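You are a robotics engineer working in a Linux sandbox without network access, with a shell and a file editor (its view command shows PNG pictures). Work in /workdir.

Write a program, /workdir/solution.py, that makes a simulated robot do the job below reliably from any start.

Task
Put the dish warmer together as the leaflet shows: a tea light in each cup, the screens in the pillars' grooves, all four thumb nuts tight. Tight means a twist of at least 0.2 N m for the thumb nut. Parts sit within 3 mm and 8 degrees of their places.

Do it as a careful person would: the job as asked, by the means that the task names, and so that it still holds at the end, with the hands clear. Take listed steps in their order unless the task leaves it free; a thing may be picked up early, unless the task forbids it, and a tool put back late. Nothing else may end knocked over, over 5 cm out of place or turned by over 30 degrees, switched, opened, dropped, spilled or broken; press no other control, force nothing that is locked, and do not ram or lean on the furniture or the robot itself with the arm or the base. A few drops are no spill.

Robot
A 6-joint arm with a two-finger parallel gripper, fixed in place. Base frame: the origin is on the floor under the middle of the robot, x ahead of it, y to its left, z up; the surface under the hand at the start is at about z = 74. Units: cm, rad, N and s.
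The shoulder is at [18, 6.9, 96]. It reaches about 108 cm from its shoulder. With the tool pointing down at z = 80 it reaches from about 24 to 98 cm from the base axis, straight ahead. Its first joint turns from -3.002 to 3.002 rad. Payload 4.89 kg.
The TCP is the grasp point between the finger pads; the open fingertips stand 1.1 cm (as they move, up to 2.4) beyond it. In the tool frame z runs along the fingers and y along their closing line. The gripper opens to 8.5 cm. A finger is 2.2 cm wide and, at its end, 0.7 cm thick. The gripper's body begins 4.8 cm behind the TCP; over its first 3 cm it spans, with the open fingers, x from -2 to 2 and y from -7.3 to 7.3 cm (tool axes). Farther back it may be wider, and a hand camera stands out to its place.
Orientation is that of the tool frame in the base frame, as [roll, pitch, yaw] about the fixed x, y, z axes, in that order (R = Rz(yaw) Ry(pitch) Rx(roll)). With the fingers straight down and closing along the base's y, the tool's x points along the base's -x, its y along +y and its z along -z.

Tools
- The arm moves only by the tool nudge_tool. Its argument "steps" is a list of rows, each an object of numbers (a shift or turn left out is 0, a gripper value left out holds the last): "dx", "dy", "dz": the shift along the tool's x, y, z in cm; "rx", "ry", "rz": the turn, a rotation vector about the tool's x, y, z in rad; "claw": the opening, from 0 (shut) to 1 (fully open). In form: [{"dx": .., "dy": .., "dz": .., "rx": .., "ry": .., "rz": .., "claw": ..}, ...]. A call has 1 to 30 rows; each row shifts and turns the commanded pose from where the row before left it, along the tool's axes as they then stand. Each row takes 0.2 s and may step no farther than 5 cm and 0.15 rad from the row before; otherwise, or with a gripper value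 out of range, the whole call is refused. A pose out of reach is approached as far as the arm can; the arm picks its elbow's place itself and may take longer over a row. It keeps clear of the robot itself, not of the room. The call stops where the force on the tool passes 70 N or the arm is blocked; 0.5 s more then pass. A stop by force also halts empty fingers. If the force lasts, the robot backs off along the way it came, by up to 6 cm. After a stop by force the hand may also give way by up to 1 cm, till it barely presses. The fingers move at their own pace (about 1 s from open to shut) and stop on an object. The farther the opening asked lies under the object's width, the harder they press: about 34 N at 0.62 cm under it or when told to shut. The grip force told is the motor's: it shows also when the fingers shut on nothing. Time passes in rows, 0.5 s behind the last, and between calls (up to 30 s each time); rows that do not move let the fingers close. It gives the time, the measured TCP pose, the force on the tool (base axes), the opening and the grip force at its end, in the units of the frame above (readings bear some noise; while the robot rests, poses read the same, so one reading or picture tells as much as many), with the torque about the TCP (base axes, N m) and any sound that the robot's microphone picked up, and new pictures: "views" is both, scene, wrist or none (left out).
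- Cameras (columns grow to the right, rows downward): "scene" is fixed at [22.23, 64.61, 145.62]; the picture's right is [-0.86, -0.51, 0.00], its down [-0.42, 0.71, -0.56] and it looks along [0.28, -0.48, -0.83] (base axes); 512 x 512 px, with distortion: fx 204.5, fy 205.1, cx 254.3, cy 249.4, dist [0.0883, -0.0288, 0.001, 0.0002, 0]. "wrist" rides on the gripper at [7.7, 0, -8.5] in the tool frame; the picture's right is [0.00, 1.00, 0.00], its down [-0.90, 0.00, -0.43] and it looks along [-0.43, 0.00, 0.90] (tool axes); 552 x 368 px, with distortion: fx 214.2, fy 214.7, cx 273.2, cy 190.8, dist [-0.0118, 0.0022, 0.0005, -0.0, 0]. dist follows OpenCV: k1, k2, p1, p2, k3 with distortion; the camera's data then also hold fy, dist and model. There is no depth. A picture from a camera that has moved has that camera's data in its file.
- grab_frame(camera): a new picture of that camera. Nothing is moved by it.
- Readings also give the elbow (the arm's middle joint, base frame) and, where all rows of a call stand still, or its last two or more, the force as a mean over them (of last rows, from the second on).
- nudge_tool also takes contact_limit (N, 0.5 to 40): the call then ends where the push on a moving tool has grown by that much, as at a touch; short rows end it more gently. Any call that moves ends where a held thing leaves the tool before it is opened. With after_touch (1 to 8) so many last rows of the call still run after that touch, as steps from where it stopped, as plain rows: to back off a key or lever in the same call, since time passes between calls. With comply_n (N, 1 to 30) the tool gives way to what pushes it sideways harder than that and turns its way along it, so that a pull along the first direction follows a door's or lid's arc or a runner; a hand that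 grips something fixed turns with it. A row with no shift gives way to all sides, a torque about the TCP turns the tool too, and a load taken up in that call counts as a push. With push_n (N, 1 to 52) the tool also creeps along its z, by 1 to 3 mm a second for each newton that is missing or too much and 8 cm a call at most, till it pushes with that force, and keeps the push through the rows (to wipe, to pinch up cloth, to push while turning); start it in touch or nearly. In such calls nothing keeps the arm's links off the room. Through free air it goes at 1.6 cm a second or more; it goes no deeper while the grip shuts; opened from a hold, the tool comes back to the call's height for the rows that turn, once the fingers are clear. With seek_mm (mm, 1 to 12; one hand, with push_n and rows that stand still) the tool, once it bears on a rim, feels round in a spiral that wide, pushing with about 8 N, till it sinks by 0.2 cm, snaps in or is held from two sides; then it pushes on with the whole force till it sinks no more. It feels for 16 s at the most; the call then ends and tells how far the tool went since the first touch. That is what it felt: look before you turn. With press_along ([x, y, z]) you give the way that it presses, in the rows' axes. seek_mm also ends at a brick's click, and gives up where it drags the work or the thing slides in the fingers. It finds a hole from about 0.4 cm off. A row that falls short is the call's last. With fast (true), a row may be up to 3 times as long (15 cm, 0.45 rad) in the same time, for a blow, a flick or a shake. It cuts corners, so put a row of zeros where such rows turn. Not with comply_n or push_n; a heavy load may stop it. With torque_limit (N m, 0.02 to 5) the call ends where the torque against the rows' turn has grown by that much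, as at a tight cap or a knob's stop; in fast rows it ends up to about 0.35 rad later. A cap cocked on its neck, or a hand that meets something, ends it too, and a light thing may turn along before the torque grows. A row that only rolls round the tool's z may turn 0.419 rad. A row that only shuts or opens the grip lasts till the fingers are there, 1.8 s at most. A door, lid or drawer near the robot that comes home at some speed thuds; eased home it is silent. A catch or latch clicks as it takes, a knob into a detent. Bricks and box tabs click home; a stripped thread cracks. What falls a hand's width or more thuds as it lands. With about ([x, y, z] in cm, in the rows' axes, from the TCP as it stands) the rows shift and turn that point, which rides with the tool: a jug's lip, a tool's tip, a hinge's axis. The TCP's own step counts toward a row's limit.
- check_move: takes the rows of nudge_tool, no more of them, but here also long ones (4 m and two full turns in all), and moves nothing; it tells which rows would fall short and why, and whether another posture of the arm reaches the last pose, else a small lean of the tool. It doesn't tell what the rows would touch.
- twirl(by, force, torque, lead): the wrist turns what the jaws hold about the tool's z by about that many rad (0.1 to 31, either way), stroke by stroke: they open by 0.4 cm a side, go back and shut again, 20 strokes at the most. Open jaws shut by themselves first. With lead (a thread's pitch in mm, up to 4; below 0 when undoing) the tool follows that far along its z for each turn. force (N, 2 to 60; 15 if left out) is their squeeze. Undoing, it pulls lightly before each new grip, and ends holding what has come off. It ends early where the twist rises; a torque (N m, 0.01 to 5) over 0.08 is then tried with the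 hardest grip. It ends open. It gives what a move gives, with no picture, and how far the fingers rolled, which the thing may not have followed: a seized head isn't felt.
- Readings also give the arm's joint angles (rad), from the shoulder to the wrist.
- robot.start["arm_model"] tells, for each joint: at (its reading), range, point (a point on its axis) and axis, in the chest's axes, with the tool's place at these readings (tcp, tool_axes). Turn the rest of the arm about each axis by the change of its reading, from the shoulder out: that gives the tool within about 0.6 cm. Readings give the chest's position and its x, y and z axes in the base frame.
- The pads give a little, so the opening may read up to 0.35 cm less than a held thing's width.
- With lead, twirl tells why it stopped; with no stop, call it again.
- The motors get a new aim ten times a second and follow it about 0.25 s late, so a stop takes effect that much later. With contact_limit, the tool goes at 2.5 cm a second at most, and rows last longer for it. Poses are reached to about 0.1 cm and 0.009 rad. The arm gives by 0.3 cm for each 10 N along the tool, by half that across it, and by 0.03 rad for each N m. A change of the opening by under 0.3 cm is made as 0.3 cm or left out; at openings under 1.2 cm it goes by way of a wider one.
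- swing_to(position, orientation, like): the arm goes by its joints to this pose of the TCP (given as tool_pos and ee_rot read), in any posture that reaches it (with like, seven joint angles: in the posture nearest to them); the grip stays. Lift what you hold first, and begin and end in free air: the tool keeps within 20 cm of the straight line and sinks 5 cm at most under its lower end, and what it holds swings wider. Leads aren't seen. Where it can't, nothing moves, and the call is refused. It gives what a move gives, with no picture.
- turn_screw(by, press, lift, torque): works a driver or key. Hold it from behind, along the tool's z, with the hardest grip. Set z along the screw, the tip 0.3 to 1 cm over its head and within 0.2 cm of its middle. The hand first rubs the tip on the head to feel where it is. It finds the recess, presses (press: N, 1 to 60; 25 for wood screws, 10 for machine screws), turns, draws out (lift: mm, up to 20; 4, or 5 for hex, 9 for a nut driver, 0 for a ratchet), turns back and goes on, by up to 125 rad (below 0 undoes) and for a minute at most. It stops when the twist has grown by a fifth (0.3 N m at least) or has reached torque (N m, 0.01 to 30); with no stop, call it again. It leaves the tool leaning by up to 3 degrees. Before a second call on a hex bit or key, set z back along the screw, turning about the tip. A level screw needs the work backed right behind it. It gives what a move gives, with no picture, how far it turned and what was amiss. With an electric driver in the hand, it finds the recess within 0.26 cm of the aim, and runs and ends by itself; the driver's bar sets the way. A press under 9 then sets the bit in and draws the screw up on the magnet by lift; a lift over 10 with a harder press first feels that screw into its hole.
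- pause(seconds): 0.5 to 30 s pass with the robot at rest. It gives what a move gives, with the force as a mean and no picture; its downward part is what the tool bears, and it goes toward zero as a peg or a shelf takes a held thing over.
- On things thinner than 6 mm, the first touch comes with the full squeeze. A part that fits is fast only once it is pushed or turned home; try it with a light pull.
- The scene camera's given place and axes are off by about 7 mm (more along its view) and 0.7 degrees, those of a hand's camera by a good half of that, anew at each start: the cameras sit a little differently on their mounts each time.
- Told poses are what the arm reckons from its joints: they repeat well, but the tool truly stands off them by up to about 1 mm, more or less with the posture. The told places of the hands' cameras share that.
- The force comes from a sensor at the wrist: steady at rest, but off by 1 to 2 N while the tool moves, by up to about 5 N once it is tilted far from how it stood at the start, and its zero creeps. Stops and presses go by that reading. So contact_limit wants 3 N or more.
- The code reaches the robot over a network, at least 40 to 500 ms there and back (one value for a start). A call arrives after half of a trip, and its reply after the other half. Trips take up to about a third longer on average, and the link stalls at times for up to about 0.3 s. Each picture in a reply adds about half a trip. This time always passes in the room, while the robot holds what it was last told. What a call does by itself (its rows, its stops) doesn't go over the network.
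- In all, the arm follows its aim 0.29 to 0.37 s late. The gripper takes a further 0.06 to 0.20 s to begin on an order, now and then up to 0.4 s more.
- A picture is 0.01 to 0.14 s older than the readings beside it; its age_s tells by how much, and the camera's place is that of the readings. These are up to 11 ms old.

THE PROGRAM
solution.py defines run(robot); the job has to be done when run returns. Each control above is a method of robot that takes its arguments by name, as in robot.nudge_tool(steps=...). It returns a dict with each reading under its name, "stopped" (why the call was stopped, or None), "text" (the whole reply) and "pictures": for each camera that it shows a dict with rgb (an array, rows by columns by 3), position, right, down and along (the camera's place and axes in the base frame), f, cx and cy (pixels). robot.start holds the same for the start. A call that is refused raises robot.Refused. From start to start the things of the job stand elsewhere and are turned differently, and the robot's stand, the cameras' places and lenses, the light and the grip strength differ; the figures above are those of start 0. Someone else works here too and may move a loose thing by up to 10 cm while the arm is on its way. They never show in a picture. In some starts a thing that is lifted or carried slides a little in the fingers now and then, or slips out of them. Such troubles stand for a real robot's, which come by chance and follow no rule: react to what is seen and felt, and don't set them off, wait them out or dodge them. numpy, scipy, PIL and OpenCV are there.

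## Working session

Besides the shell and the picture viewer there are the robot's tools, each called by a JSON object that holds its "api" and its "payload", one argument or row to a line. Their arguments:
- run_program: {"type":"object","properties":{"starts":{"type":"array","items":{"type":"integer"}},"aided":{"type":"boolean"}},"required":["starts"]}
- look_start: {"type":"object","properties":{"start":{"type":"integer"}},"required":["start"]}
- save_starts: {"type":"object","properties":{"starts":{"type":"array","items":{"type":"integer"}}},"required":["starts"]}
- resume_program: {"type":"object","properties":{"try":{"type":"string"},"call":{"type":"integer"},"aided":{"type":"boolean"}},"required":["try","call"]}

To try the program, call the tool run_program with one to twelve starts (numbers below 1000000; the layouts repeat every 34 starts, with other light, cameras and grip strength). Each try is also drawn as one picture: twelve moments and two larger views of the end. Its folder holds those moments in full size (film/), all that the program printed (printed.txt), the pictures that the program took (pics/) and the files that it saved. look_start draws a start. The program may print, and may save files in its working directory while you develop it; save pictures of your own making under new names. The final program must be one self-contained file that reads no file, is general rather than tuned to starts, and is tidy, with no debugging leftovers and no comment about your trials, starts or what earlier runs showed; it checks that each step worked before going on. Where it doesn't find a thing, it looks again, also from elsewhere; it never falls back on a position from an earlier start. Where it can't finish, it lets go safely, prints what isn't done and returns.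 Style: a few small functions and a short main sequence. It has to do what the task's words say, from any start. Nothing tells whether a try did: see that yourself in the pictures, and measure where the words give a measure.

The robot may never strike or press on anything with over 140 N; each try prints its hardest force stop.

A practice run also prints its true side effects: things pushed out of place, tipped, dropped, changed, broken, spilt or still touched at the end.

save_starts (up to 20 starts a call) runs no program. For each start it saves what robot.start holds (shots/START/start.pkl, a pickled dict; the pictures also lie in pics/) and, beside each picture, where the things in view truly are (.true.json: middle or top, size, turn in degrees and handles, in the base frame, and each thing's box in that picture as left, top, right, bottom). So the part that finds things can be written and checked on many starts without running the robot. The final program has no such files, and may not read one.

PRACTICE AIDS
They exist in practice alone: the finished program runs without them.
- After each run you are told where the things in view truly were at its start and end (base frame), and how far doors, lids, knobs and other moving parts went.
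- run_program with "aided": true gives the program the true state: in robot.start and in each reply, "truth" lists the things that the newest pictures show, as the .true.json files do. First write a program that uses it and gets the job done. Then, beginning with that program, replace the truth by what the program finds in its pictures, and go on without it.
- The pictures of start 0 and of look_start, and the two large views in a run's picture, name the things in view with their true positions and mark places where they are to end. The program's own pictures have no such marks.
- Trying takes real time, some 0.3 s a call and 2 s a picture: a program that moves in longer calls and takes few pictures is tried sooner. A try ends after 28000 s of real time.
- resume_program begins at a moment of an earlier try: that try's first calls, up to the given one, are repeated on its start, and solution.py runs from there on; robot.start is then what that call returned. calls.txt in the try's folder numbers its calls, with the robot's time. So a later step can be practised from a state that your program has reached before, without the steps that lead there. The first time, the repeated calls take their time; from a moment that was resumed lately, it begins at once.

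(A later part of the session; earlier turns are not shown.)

```bash
cd /workdir && wc -l dev/src/*.py && cat dev/src/a_geom.py dev/src/b_arm.py dev/src/c_parts.py
```

```text
   82 dev/src/a_geom.py
  158 dev/src/b_arm.py
  202 dev/src/c_parts.py
  149 dev/src/d_view.py
  126 dev/src/e_find.py
  301 dev/src/f_bench.py
  241 dev/src/g_hand.py
  339 dev/src/h_job.py
 1598 total
"""Puts the dish warmer together: cups, tea lights, pillars, screens, grate and thumb nuts.

Lengths are in cm and angles in rad. A pose is a 4 x 4 matrix in the robot's base frame. The origin
of a part is the middle of its underside (of a pillar: the middle of the bore), with z up.
"""
import itertools
import math

import cv2
import numpy as np
from scipy.spatial.transform import Rotation

TABLE = 74.0
UP = np.array([0.0, 0.0, 1.0])
SIGNS = list(itertools.product((1, -1), repeat=2))


class Trouble(Exception):
    """A step did not work out; the message tells what was seen or felt."""


# ---------------------------------------------------------------- poses

def pose(place=(0, 0, 0), turn=(0, 0, 0)):
    matrix = np.eye(4)
    matrix[:3, :3] = cv2.Rodrigues(np.array(turn, float))[0]
    matrix[:3, 3] = place
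    return matrix


def upright(x, y, z, yaw=0.0):
    return pose((x, y, z), (0, 0, yaw))


def shifted(frame, by):
    return pose(by) @ frame


def raised(frame, by):
    return shifted(frame, by * UP)


def inverse(frame):
    return np.linalg.inv(frame)


def carry(frame, points):
    return np.asarray(points) @ frame[:3, :3].T + frame[:3, 3]


def turn_of(frame):
    return Rotation.from_matrix(frame[:3, :3]).as_rotvec()


def yaw_of(frame):
    return math.atan2(frame[1, 0], frame[0, 0])


def wrap(angle, period=2 * math.pi):
    return (angle + period / 2) % period - period / 2


def heading(yaw):
    return np.array([math.cos(yaw), math.sin(yaw), 0.0])


def apart(a, b):
    """Level distance between two poses."""
    return math.dist(a[:2, 3], b[:2, 3])


def hand_pose(place, yaw, lean=(0, 0, 0)):
    """The tool pointing down with its camera facing along yaw, the fingertips swung out by lean."""
    return pose(place, np.cross(lean, UP)) @ pose(turn=yaw * UP) @ np.diag([-1.0, 1, -1, 1])


def yaw_and_lean(tool):
    out = tool[:3, 2] * (1, 1, 0)
    lean = out / np.sinc(math.acos(np.clip(-tool[2, 2], -1, 1)) / math.pi)
    level = pose(turn=np.cross(UP, lean)) @ tool
    return math.atan2(-level[1, 0], -level[0, 0]), lean


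# ---------------------------------------------------------------- the arm

SHOULDER = np.array([6.0, 0.0, 96.0])
SIDE_OFFSET, WRIST_LINK, HAND_LENGTH, STRETCH = 13.4, 10.04, 24.18, 81.7
FULL_OPENING = 8.5


def azimuth(place):
    return math.atan2(place[1] - SHOULDER[1], place[0] - SHOULDER[0])


def posture(tool):
    """First and last joint angle, the reach left over, and the middles of the wrist's housings."""
    wrist = tool[:3, 3] - HAND_LENGTH * tool[:3, 2]
    first = azimuth(wrist) - math.asin(min(1, SIDE_OFFSET / math.dist(wrist[:2], SHOULDER[:2])))
    side = heading(first + math.pi / 2)
    link = np.cross(tool[:3, 2], side)
    link /= np.linalg.norm(link)
    knuckle = wrist - WRIST_LINK * link
    forearm = knuckle - SIDE_OFFSET * side
    last = math.atan2(-link @ tool[:3, 1], -link @ tool[:3, 0])
    return first, -last, STRETCH - math.dist(forearm, SHOULDER), np.array([wrist, knuckle, forearm])


def reachable(*tools, spare=0.6):
    return all(abs(last) < 2.95 and spare < left < 58 and housings[:, 2].min() > TABLE + 8
               for _, last, left, housings in map(posture, tools))


def straight_way(start, goal, step=4.5):
    """Poses from start to goal, turning the way that the last joint's range allows."""
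    (yaw, lean), (end_yaw, end_lean) = yaw_and_lean(start), yaw_and_lean(goal)
    (first, last), (end_first, end_last) = posture(start)[:2], posture(goal)[:2]
    swing = end_first - first - end_last + last
    swing += wrap(end_yaw - yaw - swing)
    shift = goal[:3, 3] - start[:3, 3]
    count = math.ceil(max(np.linalg.norm(shift) / step, 0.5,
                          math.hypot(swing, 1.3 * np.linalg.norm(end_lean - lean)) / 0.135))
    return [hand_pose(start[:3, 3] + s * shift, yaw + s * swing, lean + s * (end_lean - lean))
            for s in np.linspace(0, 1, count + 1)]


def tip_depth(opening):
    """How far the fingertips stand beyond the TCP."""
    return float(np.interp(opening, (2.7, 3.8, 4.8, 6.5, 7.5, 8.5), (2.42, 2.3, 2.14, 1.8, 1.5, 1.11)))


def hand_boxes(opening):
    """Boxes round the fingers, their links, the body and the camera, in the tool frame."""
    half, tip = opening / 2, tip_depth(opening)
    finger = [((-1.1, half, tip - 3.9), (1.1, half + 0.9, tip)),
              ((-1.4, half + 0.3, tip - 4.5), (1.4, half + 1.5, tip - 0.9)),
              ((-1.9, half, -5.5), (1.9, min(half + 4.0, 7.3), tip - 3.6))]
    mirrored = [((lo[0], -hi[1], lo[2]), (hi[0], -lo[1], hi[2])) for lo, hi in finger]
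    body = [((-2, -7.3, -9), (2, 7.3, -4.8)), ((-6, -4, -22), (4, 4, -7)), ((4, -2.3, -12), (10.3, 2.3, -7.2))]
    return np.array(finger + mirrored + body)


def lowest(tool, boxes):
    """The height of the lowest corner of boxes in the tool frame."""
    return tool[2, 3] + (boxes * tool[2, :3]).min(1).sum(1).min()


def clearance(tool, boxes, cloud):
    """How far the hand's boxes and the wrist stay from a cloud of points and from the arm's inner
    limits; below 0 out of reach."""
    if not reachable(tool):
        return -1.0
    left, housings = posture(tool)[2:]
    local = carry(inverse(tool), cloud)
    local = local[(abs(local) < abs(boxes).max((0, 1)) + 3).all(1), None]
    outside = np.maximum(np.maximum(boxes[:, 0] - local, local - boxes[:, 1]), 0)
    wrist = np.linalg.norm(cloud[cloud[:, 2] > TABLE + 3, None] - housings, axis=2)
    return min(np.linalg.norm(outside, axis=2).min(initial=3), wrist.min(initial=10) - 7, (58 - left) / 3)


class Arm:
    """Moves the tool to absolute poses. The robot takes steps from its last aim and does not tell
    that aim, so it is estimated from the readings."""

    def __init__(self, robot):
        self.robot = robot
        self.read(robot.start)
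        self.lose_aim()

    def read(self, reply):
        self.reply = reply
        self.tool = pose(reply["tool_pos"], Rotation.from_euler("xyz", reply["ee_rot"]).as_rotvec())
        self.opening = reply["gripper_width"]
        return reply

    @property
    def load(self):
        """The force and the torque on the tool."""
        return np.r_[self.reply["contact_force"], self.reply["ft_torque"]]

    def lose_aim(self):
        self.aim, self.doubt = self.tool.copy(), np.diag([0.06] * 3 + [0.004] * 3) ** 2

    def track_aim(self, goal):
        """One Kalman step: a wrong idea of the aim's turn shows as a miss that grows with the way."""
        spread = np.eye(6)
        spread[:3, 3:] = np.cross(goal[:3, 3] - self.aim[:3, 3], np.eye(3))
        doubt = spread @ self.doubt @ spread.T + np.diag([0.003] * 3 + [0.0001] * 3) ** 2
        miss = np.r_[self.tool[:3, 3] - goal[:3, 3], turn_of(self.tool @ inverse(goal))]
        if np.linalg.norm(miss[:3]) > 0.7 or np.linalg.norm(miss[3:]) > 0.03:
            return self.lose_aim()
        gain = doubt @ np.linalg.inv(doubt + np.diag([0.04] * 3 + [0.003] * 3) ** 2)
        fix = gain @ miss
        self.aim, self.doubt = pose(turn=fix[3:]) @ goal, doubt - gain @ doubt
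        self.aim[:3, 3] = goal[:3, 3] + fix[:3]

    def move(self, goal, opening=None, step=4.5, look=False, touch=None):
        """Goes straight to goal. With touch (N) it stops at a contact, and tells whether it did."""
        way = straight_way(self.aim, goal, step)
        way += [way[-1]] * (2 if look else 0)
        for i in range(0, len(way) - 1, 30):
            leg = way[i:i + 31]
            rows = [dict(zip(("dx", "dy", "dz", "rx", "ry", "rz"), map(float, [*d[:3, 3], *turn_of(d)])))
                    for d in (inverse(a) @ b for a, b in zip(leg, leg[1:]))]
            if opening is not None:
                rows[0]["claw"] = float(np.clip(opening / FULL_OPENING, 0, 1))
            options = {"contact_limit": touch} if touch else {}
            if look and i + 31 >= len(way):
                options["views"] = "wrist"
            if self.read(self.robot.nudge_tool(steps=rows, **options))["stopped"]:
                return self.stopped(goal, touch)
        if touch:
            self.aim = goal.copy()
        else:
            self.track_aim(goal)
        return False

    def stopped(self, goal, touch):
        why = self.reply["stopped"]
        if not touch or "as much as was asked" not in why:
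            self.lose_aim()
            raise Trouble(why)
        line = goal[:3, 3] - self.aim[:3, 3]
        line /= np.linalg.norm(line)
        self.aim = shifted(self.aim, line * (line @ (self.tool[:3, 3] - self.aim[:3, 3])))
        self.doubt[:3, :3] += np.outer(line, line) * 0.1 ** 2
        return True

    def dial(self, goal, tolerance):
        """Goes to goal until its turn is met; the arm ignores small turns, so it swings away first."""
        for _ in range(8):
            self.move(goal)
            if np.linalg.norm(turn_of(self.tool @ inverse(goal)) * (0.5, 0.5, 1)) < tolerance:
                return
            self.move(goal @ pose(turn=(0, 0, 0.04)))
        self.move(goal)

    def fingers(self, opening, look=False):
        row = {"claw": float(np.clip(opening / FULL_OPENING, 0, 1))}
        self.read(self.robot.nudge_tool(steps=[row, {"dz": 0.0}], **({"views": "wrist"} if look else {})))

# ---------------------------------------------------------------- the parts

PLATE_TOP, RING_HEIGHT, ROD_TOP, CUP_FLOOR, PILLAR_HEIGHT, RAIL = 1.2, 0.5, 9.1, 0.5, 6.2, 0.5
THREAD_PITCH = 1.25
RINGS = (-6.8, 0.0, 6.8)
RODS = [(11.5 * sx, 5.5 * sy) for sx, sy in SIGNS]
BARS = (-6.8, -2.27, 2.27, 6.8)
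ALL_ROUND, LENGTHWISE, CROSSWISE = np.arange(24) * math.pi / 12, (0, math.pi), (math.pi / 2, -math.pi / 2)


def circle(radius, x=0.0, y=0.0):
    angles = np.linspace(0, 2 * math.pi, int(12 + 10 * radius), endpoint=False)
    return (x, y) + radius / math.cos(angles[1] / 2) * np.c_[np.cos(angles), np.sin(angles)]


def oblong(half_x, half_y, x=0.0, y=0.0):
    return (x, y) + np.array([(-1, -1), (1, -1), (1, 1), (-1, 1)]) * (half_x, half_y)


def spread(start, end, count):
    return np.linspace(start, end, 2 * max(1, round(count)) + 1)[1::2]


def prism(outline, low, high, spacing=0.4, posts=3, creases=True):
    """Samples of a prism's edges, posts of them on each upright one. A row holds the point, the
    tangent, the normals of the two faces, and whether the edge shows when both faces do."""
    ends = np.roll(outline, -1, axis=0)
    ways = np.array([heading(math.atan2(y, x)) for x, y in ends - outline])
    outs, rows = np.cross(ways, UP), []
    for start, end, way, out, before in zip(outline, ends, ways, outs, np.roll(outs, 1, axis=0)):
        for point in spread(start, end, max(math.dist(start, end) / spacing, 3 * (len(outline) == 4))):
            rows += [[*point, high, *way, *UP, *out, creases], [*point, low, *way, *-UP, *out, creases]]
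        rows += [[*start, z, *UP, *before, *out, creases and before @ out < 0.5] for z in spread(low, high, posts)]
    return np.array(rows, float)


def rim(outline, z, facing=1):
    """Samples of a hole's edge in a face that looks up (1) or down (-1)."""
    rows = prism(outline, z, z)
    rows = rows[rows[:, 8] == facing]
    rows[:, 9:12] = rows[:, 6:9]
    return rows


def plate_edges():
    """The plate's bevelled top edge, trusted only from well inside, where it hides its own shadow."""
    rows = prism(oblong(13.5, 7.5), 0, PLATE_TOP - 0.13, creases=False)
    rows[:, 11] = 0.24
    return rows[rows[:, 8] == 1]


def screen_edges():
    """A screen's edges. From steeply above only its bright top counts, and the ends of that fourfold."""
    rows = prism(oblong(10.4, 0.15), 0, 4.6, 0.5, 14, False)
    rows[:, [8, 11]] -= 0.5 * (rows[:, [8, 11]] == 0)
    return np.vstack([rows, *[rows[(rows[:, 8] == 1) & (abs(rows[:, 9]) > 0.5)]] * 3])


def block(outline, low, high):
    return [(*outline.min(0), low), (*outline.max(0), high)]


def round_blocks(radius, low, high):
    return [block(oblong(radius * math.cos(a), radius * math.sin(a)), low, high) for a in (0.4, 0.8, 1.2)]


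class Kind:
    """One sort of part.

    edges and blocks are its shape, and period is the turn about z that leaves it the same. It is
    taken as found where the share sure of its edges shows. A pinch is (x, y, the height of the
    fingertips, the hand's yaw, width); it is put in place by its pinches, and may be shifted by its handles too.
    """

    def __init__(self, name, edges, blocks, count=0, colour=None, period=0.0, sure=0.6, pinches=(), handles=()):
        self.name, self.count, self.colour, self.period, self.sure = name, count, colour, period, sure
        self.edges, self.blocks, self.pinches, self.handles = np.vstack(edges), np.array(blocks, float), pinches, handles
        self.points = np.unique(np.vstack([self.edges[:, :3], *self.blocks]), axis=0)
        self.middle = (self.points.min(0) + self.points.max(0)) / 2
        self.size = np.ptp(self.points, axis=0)
        self.large = bool(self.size.max() > 10)


def disc(name, tiers, holes, tips, **more):
    """A round part made of tiers (radius, low, high), the widest first."""
    return Kind(name, [prism(circle(radius), *heights) for radius, *heights in tiers] + holes,
                [box for tier in tiers for box in round_blocks(*tier)],
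                pinches=[(0, 0, tips, yaw, 2 * tiers[0][0]) for yaw in ALL_ROUND], **more)


PILLAR_OUTLINE = np.array([(-1, -1), (1.7, -1), (1.7, -0.23), (1, -0.23), (1, 0.23), (1.7, 0.23), (1.7, 1), (-1, 1)])
GRATE_PRISMS = ([(oblong(13.5, 1.4, y=y), 0, RAIL) for y in (-5.5, 5.5)]
                + [(oblong(0.44, 6.5, x=x), RAIL, 2.3) for x in BARS])
LEAFLET_PRISMS = [(oblong(14 - z / 2.4, 21.5, x=14 + z / 2.4), z, z + 1.5) for z in np.arange(0, 26, 1.5)]

BASE = Kind("base", [plate_edges()] + [prism(circle(0.35, *rod), PLATE_TOP, ROD_TOP, 1, 10, False) for rod in RODS],
            [block(oblong(13.3, 7.3), 0, 1.0)], 1, "dark", math.pi, 0.62,
            handles=[(0, 0, PLATE_TOP + 0.7, yaw, 4.72) for yaw in LENGTHWISE])
CUP = disc("cup", [(2.36, 0, 1.5)], [rim(circle(2.0), 1.5)], count=3, colour="teal", sure=0.6, tips=0.65)
TEA = disc("tea light", [(1.9, 0, 1.8)], [], count=3, colour="pale", sure=0.8, tips=0.7,
           handles=[(0, 0, 1.25, yaw, 3.8) for yaw in ALL_ROUND[::2]])
NUT = disc("thumb nut", [(1.32, 0.33, 1.5), (0.75, 0, 0.33)], [rim(circle(0.42), 1.5), rim(circle(0.42), 0, -1)],
           count=4, colour="brass", sure=0.75, tips=0.4)
PILLAR = Kind("pillar", [prism(PILLAR_OUTLINE, 0, PILLAR_HEIGHT, 0.3, 9),
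                         rim(circle(0.44), PILLAR_HEIGHT), rim(circle(0.44), 0, -1)],
              [block(oblong(1, 1), 0, PILLAR_HEIGHT)]
              + [block(oblong(0.35, 0.385, 1.35, y), 0, PILLAR_HEIGHT) for y in (-0.615, 0.615)],
              4, "pale", 2 * math.pi, 0.65,
              [(0, 0, 3.3, yaw, 2.0) for yaw in LENGTHWISE] + [(0.35, 0, 3.3, yaw, 2.7) for yaw in CROSSWISE])
SCREEN = Kind("screen", [screen_edges()], [block(oblong(10.4, 0.15), 0, 4.6)],
              2, "copper", math.pi, 0.75, [(-2 * math.cos(yaw), 0, 3.2, yaw, 0.3) for yaw in LENGTHWISE])
GRATE = Kind("grate", [prism(*part, 0.6, 1, False) for part in GRATE_PRISMS] + [rim(circle(0.47, *rod), RAIL) for rod in RODS],
             [block(*part) for part in GRATE_PRISMS], 1, "red", math.pi, 0.68,
             [(0, 0, 1.0, yaw, 5.5) for yaw in CROSSWISE],
             [(x, y, 1.0, yaw, 1.0) for x in BARS[::3] for y in (-2.5, 0, 2.5) for yaw in CROSSWISE]
             + [(*rod, 0.12, yaw, 2.8) for rod in RODS for yaw in LENGTHWISE])
RACK = Kind("rack", [prism(oblong(7, 4), 0, 2.4)], [block(oblong(7, 4), 0, 0.6)])
LEAFLET = Kind("leaflet", [prism(*part, 1.5, 1) for part in LEAFLET_PRISMS], [block(*part) for part in LEAFLET_PRISMS[2::4]])
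KINDS = (BASE, GRATE, SCREEN, CUP, NUT, PILLAR, TEA)


class Rest:
    """One way in which a part can lie on the table: its pose there, the heights at which it shows
    its colour, the turns at which to look for it, and the finer turns to try round each of those."""

    def __init__(self, kind, turn=(0, 0, 0), levels=(1.0,), lift=0.0):
        points = carry(pose(turn=turn), kind.points)
        length, width, height = np.ptp(points, axis=0)
        self.pose, self.levels = pose((lift - points[:, 2].min()) * UP, turn), lift + height * np.array(levels)
        period = kind.period if abs(self.pose[2, 2]) > 0.99 else 2 * math.pi
        self.yaws, self.turns = [0.0], np.arange(0, period + 0.01, math.pi / 18)
        if max(length / width, width / length) > 1.5:
            self.yaws = np.arange(0, math.pi, 0.08 if kind.large else 0.2)
        if kind.large:
            self.turns = np.linspace(-0.09, 0.09, 7)


FLIPPED, ON_EDGE, ON_BACK, ON_SIDE = (math.pi, 0, 0), (0, math.pi / 2, 0), (0, -math.pi / 2, 0), (math.pi / 2, 0, 0)
UPRIGHT_FACE = (0.3, 0.6, 0.9)
RESTS = {BASE: [Rest(BASE, levels=(0.1,))],
         GRATE: [Rest(GRATE, levels=(0.3,))],
         SCREEN: [Rest(SCREEN, levels=UPRIGHT_FACE, lift=0.6)],
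         CUP: [Rest(CUP, levels=(0.7,)), Rest(CUP, FLIPPED), Rest(CUP, ON_EDGE, UPRIGHT_FACE)],
         TEA: [Rest(TEA), Rest(TEA, ON_EDGE, (0.8,))],
         NUT: [Rest(NUT), Rest(NUT, FLIPPED), Rest(NUT, ON_EDGE, UPRIGHT_FACE)],
         PILLAR: [Rest(PILLAR, turn) for turn in ((0, 0, 0), ON_EDGE, ON_BACK, ON_SIDE)]}


class Thing:
    """One part and where it is believed to be. Its riders sit on it, each at its seat, and move with it."""

    def __init__(self, kind, at):
        self.kind, self.seat, self.held, self.riders = kind, None, False, []
        self.pose = self.home = at

    @property
    def pose(self):
        return self._pose

    @pose.setter
    def pose(self, at):
        self._pose = at
        for rider in self.riders:
            rider.pose = at @ rider.seat

    @property
    def middle(self):
        return carry(self.pose, self.kind.middle)

    @property
    def points(self):
        return carry(self.pose, self.kind.points)

    @property
    def floor(self):
        return self.points[:, 2].min()

    @property
    def up(self):
        """The way up, in the part's own axes."""
        return self.pose[2, :3]

    @property
    def fallen(self):
        return bool(self.up[2] < 0.9)

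    @property
    def sure(self):
        """The share of its edges that must show; fewer do on a part that has fallen over."""
        return 0.5 if self.fallen else self.kind.sure

    def turned_over(self):
        return Thing(self.kind, self.pose @ pose(self.kind.size[2] * UP, FLIPPED))

    def gap(self, points):
        """How far the points lie outside the thing's bounds, seen from above."""
        level = np.array(points, float)
        level[..., 2] = self.middle[2]
        outside = abs(carry(inverse(self.pose), level) - self.kind.middle) - self.kind.size / 2
        return np.linalg.norm(np.maximum(outside, 0), axis=-1)
```

```bash
cd /workdir && cat dev/src/g_hand.py
```

```text
# ---------------------------------------------------------------- taking and putting down

ANY_LEAN = ALL_ROUND
OPEN_BY, RELEASE_BY = 1.7, 1.1


def pinch_pose(kind, pinch, lean):
    """The tool in the part's frame, leaning about its closing line."""
    x, y, tips, yaw, width = pinch
    half = min(kind.middle[2], tips + 0.5)
    tip = (x, y, half + (tips - half) * math.cos(lean)) + math.sin(lean) * heading(yaw)
    return hand_pose(tip, yaw, lean * heading(yaw)) @ pose((0, 0, -tip_depth(width)))


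def backed(tool):
    """The tool drawn back along itself, as far as the reach allows."""
    ways = [tool @ pose((0, 0, -back)) for back in (7, 5.5, 4)]
    return next((way for way in ways if reachable(way)), ways[-1])


def grips(bench, thing, goals, pinches, leans):
    """The ways to grip the thing so that the hand stays off the table here, and at one of the goals
    meets it only just before the thing does."""
    def level(tool):
        return tool[2, 2] < -0.5 and abs(tool[2, 1]) < 0.2
    floors = [carry(place, thing.kind.points)[:, 2].min() for place in (thing.pose, *goals)]
    for pinch, lean in itertools.product(pinches, leans):
        start, fingers = pinch_pose(thing.kind, pinch, lean), hand_boxes(pinch[4])
        if not (level(thing.pose @ start) and reachable(thing.pose @ start)):
            continue
        for goal, floor in zip(goals, floors[1:]):
            hold = start
            if level(goal @ hold):
                for place, limit in ((thing.pose, floors[0] + min(0.18, pinch[2])), (goal, floor - 0.25)):
                    lift = max(0, limit - lowest(place @ hold, fingers))
                    hold = inverse(place) @ raised(place @ hold, lift)
                if math.dist(hold[:3, 3], start[:3, 3]) < (1.5 if thing.kind.large else 0.9):
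                    yield thing.pose @ hold, goal @ hold, pinch[4]


def best_grip(bench, thing, goals, pinches, leans):
    """The tool's pose at the thing and at a goal, and the width there, with the most room.
    After each trouble it favours another side."""
    cloud, rooms = bench.cloud(thing), {}

    def room(tool, opening, above):
        key = (tool.round(2).tobytes(), opening)
        if key not in rooms:
            ways = raised(tool, above), raised(tool, 3), backed(tool)
            rooms[key] = min(clearance(way, hand_boxes(opening), cloud) for way in ways)
        return rooms[key]

    def effort(grip):
        here, there, width = grip
        return (sum(8 * math.acos(min(1, -tool[2, 2])) ** 2 + 0.1 * posture(tool)[1] ** 2 for tool in (here, there))
                + 0.15 * abs(posture(here)[1] - posture(bench.arm.tool)[1]) + width / 2
                + 0.3 * bench.troubles * math.cos(posture(here)[1] + 2.4 * bench.troubles)
                + 0.1 * math.dist(carry(there, (7.7, 0, 0))[:2], bench.base.middle[:2]))

    best, most = None, 0.1
    for grip in sorted(grips(bench, thing, goals, pinches, leans), key=effort):
        free = min(room(grip[0], grip[2] + OPEN_BY, 0), room(grip[1], grip[2] + RELEASE_BY, 1.0), 1.0)
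        if free > most + 0.02:
            best, most = grip, free
        if most == 1.0:
            break
    return best


def shut_on(bench, thing, width):
    """Shuts the fingers, on a tea light's thin foil only gently."""
    bench.arm.fingers(width - 0.4 if thing.kind is TEA else 0, look=True)


def take(bench, thing, goals, pinches, leans=(0,)):
    """Looks at the thing from close by and grips it. Returns the goal that this grip suits, or
    None where no grip suits any, or the closer look shows the thing to lie another way up."""
    arm, name, up = bench.arm, thing.kind.name, thing.up
    for looks in range(6):
        grip = best_grip(bench, thing, goals, pinches, leans)
        if grip is None or thing.up @ up < 0.7:
            return None
        here, there, width = grip
        if looks and apart(backed(here), arm.tool) < 1.5 and np.linalg.norm(turn_of(here @ inverse(arm.tool))) < 0.15:
            break
        notice(bench, bench.travel(backed(here), width + OPEN_BY), thing)
        if thing not in bench.things:
            raise Trouble(f"the {name} is not where it was seen")
    else:
        raise Trouble(f"the looks at the {name} do not agree")
    arm.move(backed(here), width + OPEN_BY)
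    if arm.move(here, step=1.5, touch=6) and math.dist(arm.tool[:3, 3], here[:3, 3]) > 0.3:
        raise Trouble(f"the fingers met something over the {name}")
    shut_on(bench, thing, width)
    if abs(arm.opening - width) > 0.35:
        bench.strayed.add(thing.kind)
        if thing.fallen and bench.troubles > 1:
            bench.forget(thing)
        raise Trouble(f"the fingers shut to {arm.opening:.1f} cm on the {name}")
    return there @ inverse(here) @ thing.pose if hold(bench, thing, here) else None


def hold(bench, thing, aim):
    """Sees how the thing sits in the fingers that shut on it at aim. Lets go if it is the other way up."""
    bench.held, bench.grip, thing.held = thing, inverse(aim) @ thing.pose, True
    bench.grip[2, 3] += (inverse(bench.arm.tool) @ aim)[2, 3]
    view = bench.view()
    if thing.kind is SCREEN:
        check_screen(bench, view)
    elif thing.kind in bench.strayed and not thing.kind.large and wrong_way_up(thing, view):
        let_go(bench)
        thing.pose = thing.turned_over().pose
    else:
        fit_held(bench, view, (0.15, 0.08, 0.02, 0, 0, 0.01))
    if bench.base.gap(thing.middle) > 0:
        thing.home = thing.pose
    return thing.held


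def fit_held(bench, view, doubt):
    frame = view.tool.copy()
    frame[:3, 3] = carry(view.tool, (0, 0, tip_depth(bench.arm.opening) - 0.7))
    fit(bench.held, [view], frame, doubt, reaches=(4, 2, 1.5))
    bench.grip = inverse(view.tool) @ bench.held.pose


def check_held(bench, view):
    """Sees whether the part has slid down in the fingers, and where it is now."""
    thing, before = bench.held, bench.held.pose
    slides = [x * view.tool[:3, 0] - z * UP for x in (0, -0.1, 0.1) for z in np.arange(-0.1, 1.2, 0.1)]
    sweep(thing, view, np.array(slides))
    doubt = (0.12, 0.05, 0.15, 0, 0.04, 0.01)
    if np.linalg.norm(view.project(thing.middle) - view.project(carry(before, thing.kind.middle))) < 1.5:
        thing.pose, doubt = before, (0.04, 0.04, 0.02, 0, 0.003, 0.004)
    fit_held(bench, view, doubt)
    if support(thing, view)[0] < 0.3:
        raise Trouble(f"the {thing.kind.name} does not show in the fingers")


def check_screen(bench, view):
    """Sees how far along a level screen is held, by where its top stops standing out from both sides."""
    screen, along = bench.held, np.arange(7.5, 11.9, 0.02)
    fit_held(bench, view, (0, 0.05, 0, 0, 0, 0.004))
    way = np.sign(screen.pose[:3, 0] @ view.tool[:3, 0])
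    lines = carry(screen.pose, [[(way * x, y, SCREEN.size[2]) for x in along] for y in (-0.3, 0, 0.3)])
    left, top, right = sample(view.light, view.project(lines)) ** 0.45
    ridge = np.minimum(np.linalg.norm(top - left, axis=1), np.linalg.norm(top - right, axis=1))
    end = along[np.argmax(np.cumsum(ridge - 0.5 * np.median(ridge[50:130])))]
    bench.grip = bench.grip @ pose((way * (end - SCREEN.size[0] / 2), 0, 0))
    screen.pose = view.tool @ bench.grip
    if support(screen, view)[0] < 0.3:
        raise Trouble("the screen does not show in the fingers")


def let_go(bench):
    bench.release()
    bench.arm.fingers(bench.arm.opening + RELEASE_BY)
    bench.arm.move(backed(bench.arm.aim), step=2, look=True)


def put_down(bench, goal):
    """Sets the held part down by touch, however it sits in the fingers."""
    tool, thing = goal @ inverse(bench.grip), bench.held
    bench.travel(raised(tool, 6))
    for _ in range(3):
        bench.arm.move(raised(tool, -0.6), step=1, touch=8 if thing.kind is SCREEN else 4)
        if bench.arm.tool[2, 3] < tool[2, 3] + 0.5:
            break
    let_go(bench)
    thing.pose = goal


def free_places(bench, thing):
    """Places on bare table in easy reach, the near and roomy ones first."""
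    bare = cv2.erode(cv2.morphologyEx(np.uint8(bench.bare > 0.7), cv2.MORPH_CLOSE, np.ones((7, 7))), np.ones((15, 15)))
    cells = GROUND[(bare > 0) & (bench.table() > 18) & (abs(np.linalg.norm(GROUND - SHOULDER, axis=2) - 65) < 18)]
    room = np.min([other.gap(cells) for other in bench.others(thing)], axis=0) - thing.kind.size.max() / 2
    return cells[np.argsort(np.linalg.norm(cells - thing.middle, axis=1) - 8 * np.minimum(room, 20))]


def as_it_lies(thing):
    return shifted(thing.pose, -thing.middle * (1, 1, 0) - thing.floor * UP)


def fetch(bench, thing):
    """Sets a small part down at a free place: upright if one grip can do that, else on its edge,
    which is half way there, else as it lies but turned."""
    kind, up, place = thing.kind, thing.up, free_places(bench, thing)[0]
    standing = [np.eye(4)] + [Rest(kind, FLIPPED).pose] * (kind is PILLAR)
    on_edge = [Rest(kind, ON_EDGE).pose @ pose(turn=spin * UP) for spin in ALL_ROUND[:12] if up[2] < -0.5]
    for rests, yaws in ((standing, ALL_ROUND[::3]), (on_edge, ALL_ROUND[::3]), ([as_it_lies(thing)], ALL_ROUND[5:13:2])):
        goal = take(bench, thing, [upright(*place, yaw) @ rest for yaw in yaws for rest in rests], kind.pinches, ANY_LEAN)
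        if goal is not None:
            return put_down(bench, goal)
        if thing.up @ up < 0.7:
            return
    bench.forget(thing)


def lift_off(bench, thing):
    """Takes a small part off the base however it lies there, and sees how it comes to lie on the table."""
    arm, kind, place = bench.arm, thing.kind, free_places(bench, thing)[0]
    goals = [upright(*place, yaw) @ as_it_lies(thing) for yaw in ALL_ROUND[::6]]
    grip = best_grip(bench, thing, goals, [*kind.pinches, *kind.handles], ANY_LEAN)
    if grip is None:
        raise Trouble(f"there is no room to grip the {kind.name} that lies on the base")
    here, there, width = grip
    bench.travel(backed(here), width + OPEN_BY)
    arm.move(here, step=1.5, touch=6)
    shut_on(bench, thing, width)
    if arm.opening < 1:
        raise Trouble(f"the fingers missed the {kind.name} that lies on the base")
    bench.things.append(thing)
    bench.held, bench.grip, thing.held = thing, inverse(arm.tool) @ thing.pose, True
    thing.home = there @ inverse(here) @ thing.pose
    put_down(bench, thing.home)
    bench.things.remove(thing)
    look_below(bench)


def drag(bench, thing, farthest, force, near_enough):
    """Draws a large part over the table, by the shortest clear way after which it is near_enough."""
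    cloud = bench.cloud(thing)
    cloud = cloud[cloud[:, 2] < TABLE + thing.kind.size[2]]
    inward = azimuth(thing.middle) + math.pi
    ways = [length * heading(inward + turn) for length in np.linspace(0, farthest, 10)[1:]
            for turn in sorted(np.linspace(-1.2, 1.2, 13), key=abs)]
    wanted = min(2.0, 0.9 * thing.gap(cloud).min())
    for way in ways:
        if near_enough(shifted(thing.pose, way)) and all(
                thing.gap(cloud - share * way).min() >= wanted for share in np.linspace(0.1, 1, 10)):
            pinches, leans = [*thing.kind.pinches, *thing.kind.handles], np.arange(-6, 7) * math.pi / 18
            if take(bench, thing, [shifted(thing.pose, way)], pinches, leans) is None:
                raise Trouble(f"there is no room to grip the {thing.kind.name}")
            bench.arm.move(shifted(bench.arm.aim, way), step=1, touch=force)
            let_go(bench)
            thing.pose = upright(*thing.pose[:2, 3], TABLE, yaw_of(thing.pose))
            return
    raise Trouble(f"there is no clear way to draw the {thing.kind.name} nearer")
```

```bash
cd /workdir && cat dev/src/h_job.py
```

```text
# ---------------------------------------------------------------- putting parts on the base

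TRIES, MOST_STEPS = 10, 70


def fit_base(bench, views, span=1.2, turns=(0, -0.04, 0.04)):
    """Finds the base's exact place, and with it that of the parts on it."""
    base, before = bench.base, bench.base.pose
    others = bench.others(base)
    if support(base, views[0], others)[0] < 0.5:
        sweep(base, views[0], level_shifts(base, views[0], span), turns, others)
    fit(base, views, base.pose, (0.15, 0.15, 0, 0, 0, 0.01), others)
    if max(support(base, view, others)[0] for view in views) < 0.5:
        base.pose = before
        raise Trouble("the base is not where it was seen")


def bring(bench, seat, entry):
    """Carries the held part over its seat, and measures both from there."""
    def hover():
        return raised(bench.base.pose @ seat @ inverse(bench.grip), entry + 2.5)
    bench.arm.move(raised(bench.arm.aim, 3), step=1.5)
    height = CARRY_HEIGHT + 4 + hover()[2, 3] - lowest(hover(), bench.boxes(8))
    views = []
    for tool in (*over(bench, bench.base.middle, yaw_and_lean(hover())[0], height), hover()):
        views.insert(0, bench.travel(tool))
        if bench.held.kind is not SCREEN:
            check_held(bench, views[0])
        fit_base(bench, views)
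    bench.arm.dial(hover(), 0.003 if bench.held.kind.large else 0.01)
    return bench.base.pose @ seat


def height_over(bench, goal):
    return (bench.arm.tool @ bench.grip)[2, 3] - goal[2, 3]


def lower(bench, goal, height, touch=None):
    """Shifts the held part to so far over goal, without turning it."""
    arm = bench.arm
    place = goal[:3, 3] + height * UP - (arm.tool @ bench.grip)[:3, 3] + arm.tool[:3, 3]
    return arm.move(shifted(arm.aim, place - arm.aim[:3, 3]), step=1 if touch else 2, touch=touch)


def nearby(goal, steps):
    """Poses round goal, the nearest first, so many steps off in its x, y and yaw."""
    grid = np.unique(np.array(list(itertools.product(range(-2, 3), repeat=3))) * np.sign(steps), axis=0)
    return [goal @ upright(x, y, 0, yaw) for x, y, yaw in np.array(sorted(grid, key=np.linalg.norm)[:33]) * steps]


def aim_at(bench, place, height):
    if bench.held.kind.large:
        bench.arm.dial(raised(place @ inverse(bench.grip), height), 0.003)
    lower(bench, place, height)


def feel_in(bench, goal, entry, depth, enough=0.27):
    """Tries the part at goal and round it until it sinks by depth, or at least enough, past the height entry."""
    for place in nearby(goal, (0.12, 0.12, 0.007 * bench.held.kind.large)):
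        aim_at(bench, place, entry + 0.5)
        if not lower(bench, place, entry - depth, touch=4) or height_over(bench, goal) < entry - enough:
            return place
        lower(bench, place, entry + 0.5)
    raise Trouble(f"the {bench.held.kind.name} does not go into its place")


def press_home(bench, place):
    for force in (5, 8, 12, 12, 12):
        lower(bench, place, -0.5, touch=force)
        if height_over(bench, place) < 0.35:
            return
    raise Trouble(f"the {bench.held.kind.name} sticks {height_over(bench, place):.1f} cm over its seat")


def put_cup(bench, seat):
    press_home(bench, feel_in(bench, bring(bench, seat, RING_HEIGHT), RING_HEIGHT, 0.6))


def put_tea(bench, seat):
    rim_height = 1.5 - CUP_FLOOR
    feel_in(bench, bring(bench, seat, rim_height), rim_height, 0.6)


def put_on_rods(bench, seat):
    entry = ROD_TOP - seat[2, 3]
    press_home(bench, feel_in(bench, bring(bench, seat, entry), entry, 0.8))


def level_screen(bench, goal):
    """Presses the held screen on the plate between cups and pillars, which sets it level in the fingers."""
    beside = shifted(goal, 1.75 * goal[:3, 1] * np.sign(goal[:3, 1] @ (bench.base.middle - goal[:3, 3])))
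    lower(bench, beside, PILLAR_HEIGHT + 2)
    if not lower(bench, beside, -1, touch=9) or height_over(bench, goal) > 1.5:
        raise Trouble("the screen does not meet the plate")
    now = bench.arm.tool @ bench.grip
    bench.grip = inverse(bench.arm.tool) @ upright(*now[:2, 3], goal[2, 3], yaw_of(now))
    bench.arm.move(raised(bench.arm.aim, PILLAR_HEIGHT + 0.8), step=2, look=True)
    check_screen(bench, bench.view())


def put_screen(bench, seat):
    """One end alone on a pillar only tilts the screen in the fingers, with a slight push and a twist."""
    goal = bring(bench, seat, PILLAR_HEIGHT)
    level_screen(bench, goal)
    for place in nearby(goal, (0.12, 0.08, 0.006))[:11]:
        aim_at(bench, place, PILLAR_HEIGHT + 0.6)
        idle = bench.arm.load
        blocked = lower(bench, place, PILLAR_HEIGHT - 0.7, touch=4)
        push, twist = np.split(bench.arm.load - idle, 2)
        if not blocked and push[2] + 10 * abs(twist @ goal[:3, 1]) < 2.7:
            return press_home(bench, place)
        lower(bench, place, PILLAR_HEIGHT + 2)
        level_screen(bench, goal)
    raise Trouble("the screen does not go into its grooves")


def put_nut(bench, seat):
    """Screws the nut down; one that is on its rod already is only gripped anew, over the rod's middle.
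    Fingers that slip on it before the first twist is reached try a lesser one."""
    entry = ROD_TOP - seat[2, 3]
    if apart(bench.held.pose, bench.base.pose @ seat) < 0.8:
        bench.arm.fingers(bench.arm.opening + RELEASE_BY)
        bench.arm.move(shifted(bench.arm.aim, (bench.base.pose @ seat - bench.arm.tool)[:3, 3] * (1, 1, 0)))
    else:
        goal = feel_in(bench, bring(bench, seat, entry), entry, 0.8, 0.37)
        if height_over(bench, goal) < 0.5:
            raise Trouble("the thumb nut does not meet the thread")
    bench.release()
    for torque in [0.3] * 6 + [0.24] * 4:
        why = bench.arm.read(bench.robot.twirl(by=20, lead=THREAD_PITCH, torque=torque))["stopped"]
        bench.arm.lose_aim()
        if why and "torque asked" in why:
            return
        if why and "nothing" in why:
            break
    raise Trouble("the thumb nut does not screw down tight")


def side_views(bench, thing):
    """Clear poses over the thing, turned well away from the hand's present one."""
    yaw = yaw_and_lean(bench.arm.tool)[0]
    height = max(thing.floor + 9.8, TABLE + CARRY_HEIGHT + 3) + 6 * thing.kind.large
    tools = [hand_pose((*thing.middle[:2], height) + 2 * heading(yaw + turn), yaw + turn) for turn in (1.3, -1.3, 2.2, -2.2)]
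    tools = [tool for tool in tools if clearance(tool, hand_boxes(FULL_OPENING), bench.cloud()) > 1.5]
    return sorted(tools, key=lambda tool: math.dist(carry(tool, (7.7, 0, 0)), bench.base.middle) + abs(posture(tool)[1]))


def sits_right(bench, thing, seat, views):
    """Measures where on the base the part is, and tells whether that is its seat."""
    fit_base(bench, views)
    thing.pose, others = bench.base.pose @ seat, bench.others(thing)
    if thing.kind is SCREEN:
        doubt = (0, 0.1, 0, 0, 0, 0.01)
    else:
        doubt = (0.2, 0.2, 0.2, 0.04, 0.04, 0.1 * (thing.kind.period > 0))
        sweep(thing, views[-1], level_shifts(thing, views[-1], 0.4), (0,), others)
    fit(thing, views, thing.pose, doubt, others)
    off = inverse(bench.base.pose @ seat) @ thing.pose
    return (max(support(thing, view, others)[0] for view in views) > 0.45
            and np.linalg.norm(off[:2, 3]) < 0.3 and abs(off[2, 3]) < 0.3 and np.linalg.norm(turn_of(off)) < 0.09)


def check_seat(bench, thing, seat):
    """Looks at a part from two sides. If it is in its seat, notes it as a rider of the base and tells so."""
    thing.pose, first = bench.base.pose @ seat, bench.view()
    bench.things = bench.others(thing) + [thing]
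    for tool in side_views(bench, thing) + [bench.arm.aim]:
        if sits_right(bench, thing, seat, [first, bench.travel(tool, FULL_OPENING)]):
            found, play = inverse(bench.base.pose) @ thing.pose, 0.06 if thing.kind is PILLAR else 0.2
            thing.seat = upright(*np.clip(found[:2, 3], seat[:2, 3] - play, seat[:2, 3] + play), seat[2, 3], yaw_of(found))
            thing.pose = bench.base.pose @ thing.seat
            bench.base.riders.append(thing)
            return True
    bench.forget(thing)
    return False


def search_plate(bench, kind, seat):
    """Looks for a missing small part on the base, on the plate and at its seat's height, and takes it off."""
    for turn, floor in itertools.product((0, 1.5), {PLATE_TOP, seat[2, 3]}):
        for tool in over(bench, bench.base.middle, azimuth(bench.base.middle) + turn, 24):
            spots = spots_on_base(bench, bench.travel(tool, FULL_OPENING), kind, raised(bench.base.pose, floor)[:3, 3], 14)
            for thing in filter(None, (look_down_on(bench, spot) for spot in itertools.islice(spots, 2))):
                return lift_off(bench, thing)


def fell_into_seat(bench, kind, seat):
    """Looks for a missing part on the base, and tells whether it is in place. A nut on its rod, or
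    a large part that sits amiss, is noted as loose; other parts are taken off."""
    thing = Thing(kind, raised(bench.base.pose @ seat, 0.4 * (kind is NUT)))
    views = (bench.travel(tool, FULL_OPENING) for tool in side_views(bench, thing)[:2])
    if not any(coloured(thing, view, bench.things) > 0.4 for view in views):
        if not kind.large:
            search_plate(bench, kind, seat)
    elif kind is not NUT and check_seat(bench, Thing(kind, thing.pose), seat):
        return True
    elif kind is NUT or kind.large:
        bench.things.append(thing)
    else:
        lift_off(bench, look_down_on(bench, thing) or thing)
    return False


def pick_out(bench, kind):
    """The loose parts of this kind, those on the base and the near ones first; looks for one if none is known."""
    if not bench.loose(kind) and not any(bench.loose(kind) for _ in survey(bench)):
        bench.mirages = []
        raise Trouble(f"no {kind.name} was found")
    return sorted(bench.loose(kind), key=lambda thing: (bench.base.gap(thing.middle) > 0, math.dist(thing.middle, SHOULDER)))


def take_one(bench, kind, goals):
    """Takes a part of this kind, if need be after setting it right or nearer. Returns the goal that the grip suits."""
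    leans = (0, 0.17, -0.17, 0.35, -0.35) if kind is SCREEN else (0,)
    for _ in range(10):
        things = pick_out(bench, kind)
        for thing in things[:1 if bench.base.gap(things[0].middle) == 0 else None]:
            goal = take(bench, thing, goals, kind.pinches, leans) if thing in bench.things else None
            if goal is not None:
                return goal
        thing = pick_out(bench, kind)[0]
        if kind is GRATE:
            drag(bench, thing, 27, 10, lambda place: math.dist(place[:2, 3], SHOULDER[:2]) < 87)
        elif kind is not SCREEN:
            fetch(bench, thing)
    raise Trouble(f"the {kind.name} cannot be gripped")


def install(bench, kind, seat, put):
    if bench.missing(kind) and fell_into_seat(bench, kind, seat):
        return
    seats = [seat @ pose(turn=turn * UP) for turn in np.arange(0, 6.2, kind.period or math.pi / 12)]
    goal, thing = take_one(bench, kind, [bench.base.pose @ seat for seat in seats]), bench.held
    seat = min(seats, key=lambda seat: np.linalg.norm(turn_of(bench.base.pose @ seat @ inverse(goal))))
    put(bench, seat)
    let_go(bench)
    if not check_seat(bench, thing, seat):
        raise Trouble(f"the {kind.name} does not show in its place")


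def farthest_rod(base_pose):
    return max(math.dist(carry(base_pose, (*rod, 0))[:2], SHOULDER[:2]) for rod in RODS)


def draw_base_in(bench):
    """Draws the base nearer by its middle cup, so that the hand can stand upright over every rod."""
    drag(bench, bench.base, 7, 22, lambda place: farthest_rod(place) < 88.7)
    fit_base(bench, [bench.view()])


def seats(bench):
    """Every part's seat on the base and the way to put it there, in the order of the leaflet."""
    for x in RINGS:
        yield CUP, upright(x, 0, PLATE_TOP), put_cup
    for cup in bench.seated(CUP):
        yield TEA, upright(*cup.seat[:2, 3], PLATE_TOP + CUP_FLOOR), put_tea
    for x, y in RODS:
        yield PILLAR, upright(x, y, PLATE_TOP, math.pi * (x > 0)), put_on_rods
    for side in (1, -1):
        one, other = (carry(p.seat, (1.3, 0, 0)) for p in bench.seated(PILLAR) if p.seat[1, 3] * side > 0)
        yield SCREEN, upright(*(one + other) / 2, math.atan((one - other)[1] / (one - other)[0])), put_screen
    yield GRATE, upright(0, 0, PLATE_TOP + PILLAR_HEIGHT), put_on_rods
    for x, y in RODS:
        yield NUT, upright(x, y, PLATE_TOP + PILLAR_HEIGHT + RAIL), put_nut


def next_step(bench):
    if not bench.calibrated:
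        return get_bearings,
    for kind, seat, put in seats(bench):
        if all(apart(thing.seat, seat) > 1 for thing in bench.seated(kind)):
            if kind is PILLAR and farthest_rod(bench.base.pose) > 89.3 and not bench.seated(PILLAR):
                return draw_base_in,
            return install, kind, seat, put


def free_hand(bench, trouble):
    arm, thing = bench.arm, bench.held
    if thing and "left the tool" in str(trouble):
        if thing.kind is not BASE:
            bench.forget(thing)
        bench.release()
        bench.robot.pause(seconds=3)
    if bench.held and thing.kind is not BASE:
        arm.move(raised(arm.aim, max(0.5, TABLE + CARRY_HEIGHT - lowest(arm.aim, bench.boxes(arm.opening)))))
        put_down(bench, thing.home)
    else:
        let_go(bench)


def check_pillars(bench):
    """Gives a pillar up as loose where it has been turned on its rod."""
    for pillar in bench.seated(PILLAR):
        if all(screen.gap(pillar.middle) > 2 for screen in bench.seated(SCREEN)) and not bench.seated(GRATE):
            for tool in over(bench, pillar.middle, azimuth(pillar.middle), 16):
                view, before, others = bench.travel(tool, FULL_OPENING), pillar.pose, bench.others(pillar)
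                score = settle(pillar, view, 0.8, np.arange(0, 2 * math.pi, 0.07), others)[0]
                if score > 0.6 and abs(wrap(yaw_of(pillar.pose) - yaw_of(before))) > 0.1:
                    bench.base.riders.remove(pillar)
                    bench.forget(pillar)
                else:
                    pillar.pose = before


def look_again(bench):
    """Looks from high above at where the hand is, and at the base."""
    look_below(bench)
    if bench.calibrated:
        for tool in over(bench, bench.base.middle, azimuth(bench.base.middle), 27):
            fit_base(bench, [bench.travel(tool, FULL_OPENING)], 11, np.arange(-0.6, 0.6, 0.04))
        check_pillars(bench)


def recover(bench, trouble):
    """Frees the hand and looks round, as often as that takes or is allowed."""
    while bench.troubles < TRIES + 2:
        print(f"Trouble: {trouble}.")
        bench.troubles += 1
        try:
            free_hand(bench, trouble)
            return look_again(bench)
        except (Trouble, bench.robot.Refused) as error:
            trouble = error


def run(robot):
    bench = Bench(robot)
    for _ in range(MOST_STEPS):
        step = next_step(bench)
        if step is None or bench.troubles >= TRIES:
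            break
        try:
            step[0](bench, *step[1:])
            bench.troubles = 0
        except (Trouble, robot.Refused) as trouble:
            recover(bench, trouble)
    seated = [thing.kind for thing in bench.things if thing.seat is not None]
    left = [f"{kind.count - seated.count(kind)} x {kind.name}" for kind in KINDS[1:] if seated.count(kind) < kind.count]
    print("Not in place: " + ", ".join(left) if left else "The dish warmer is put together.")
```

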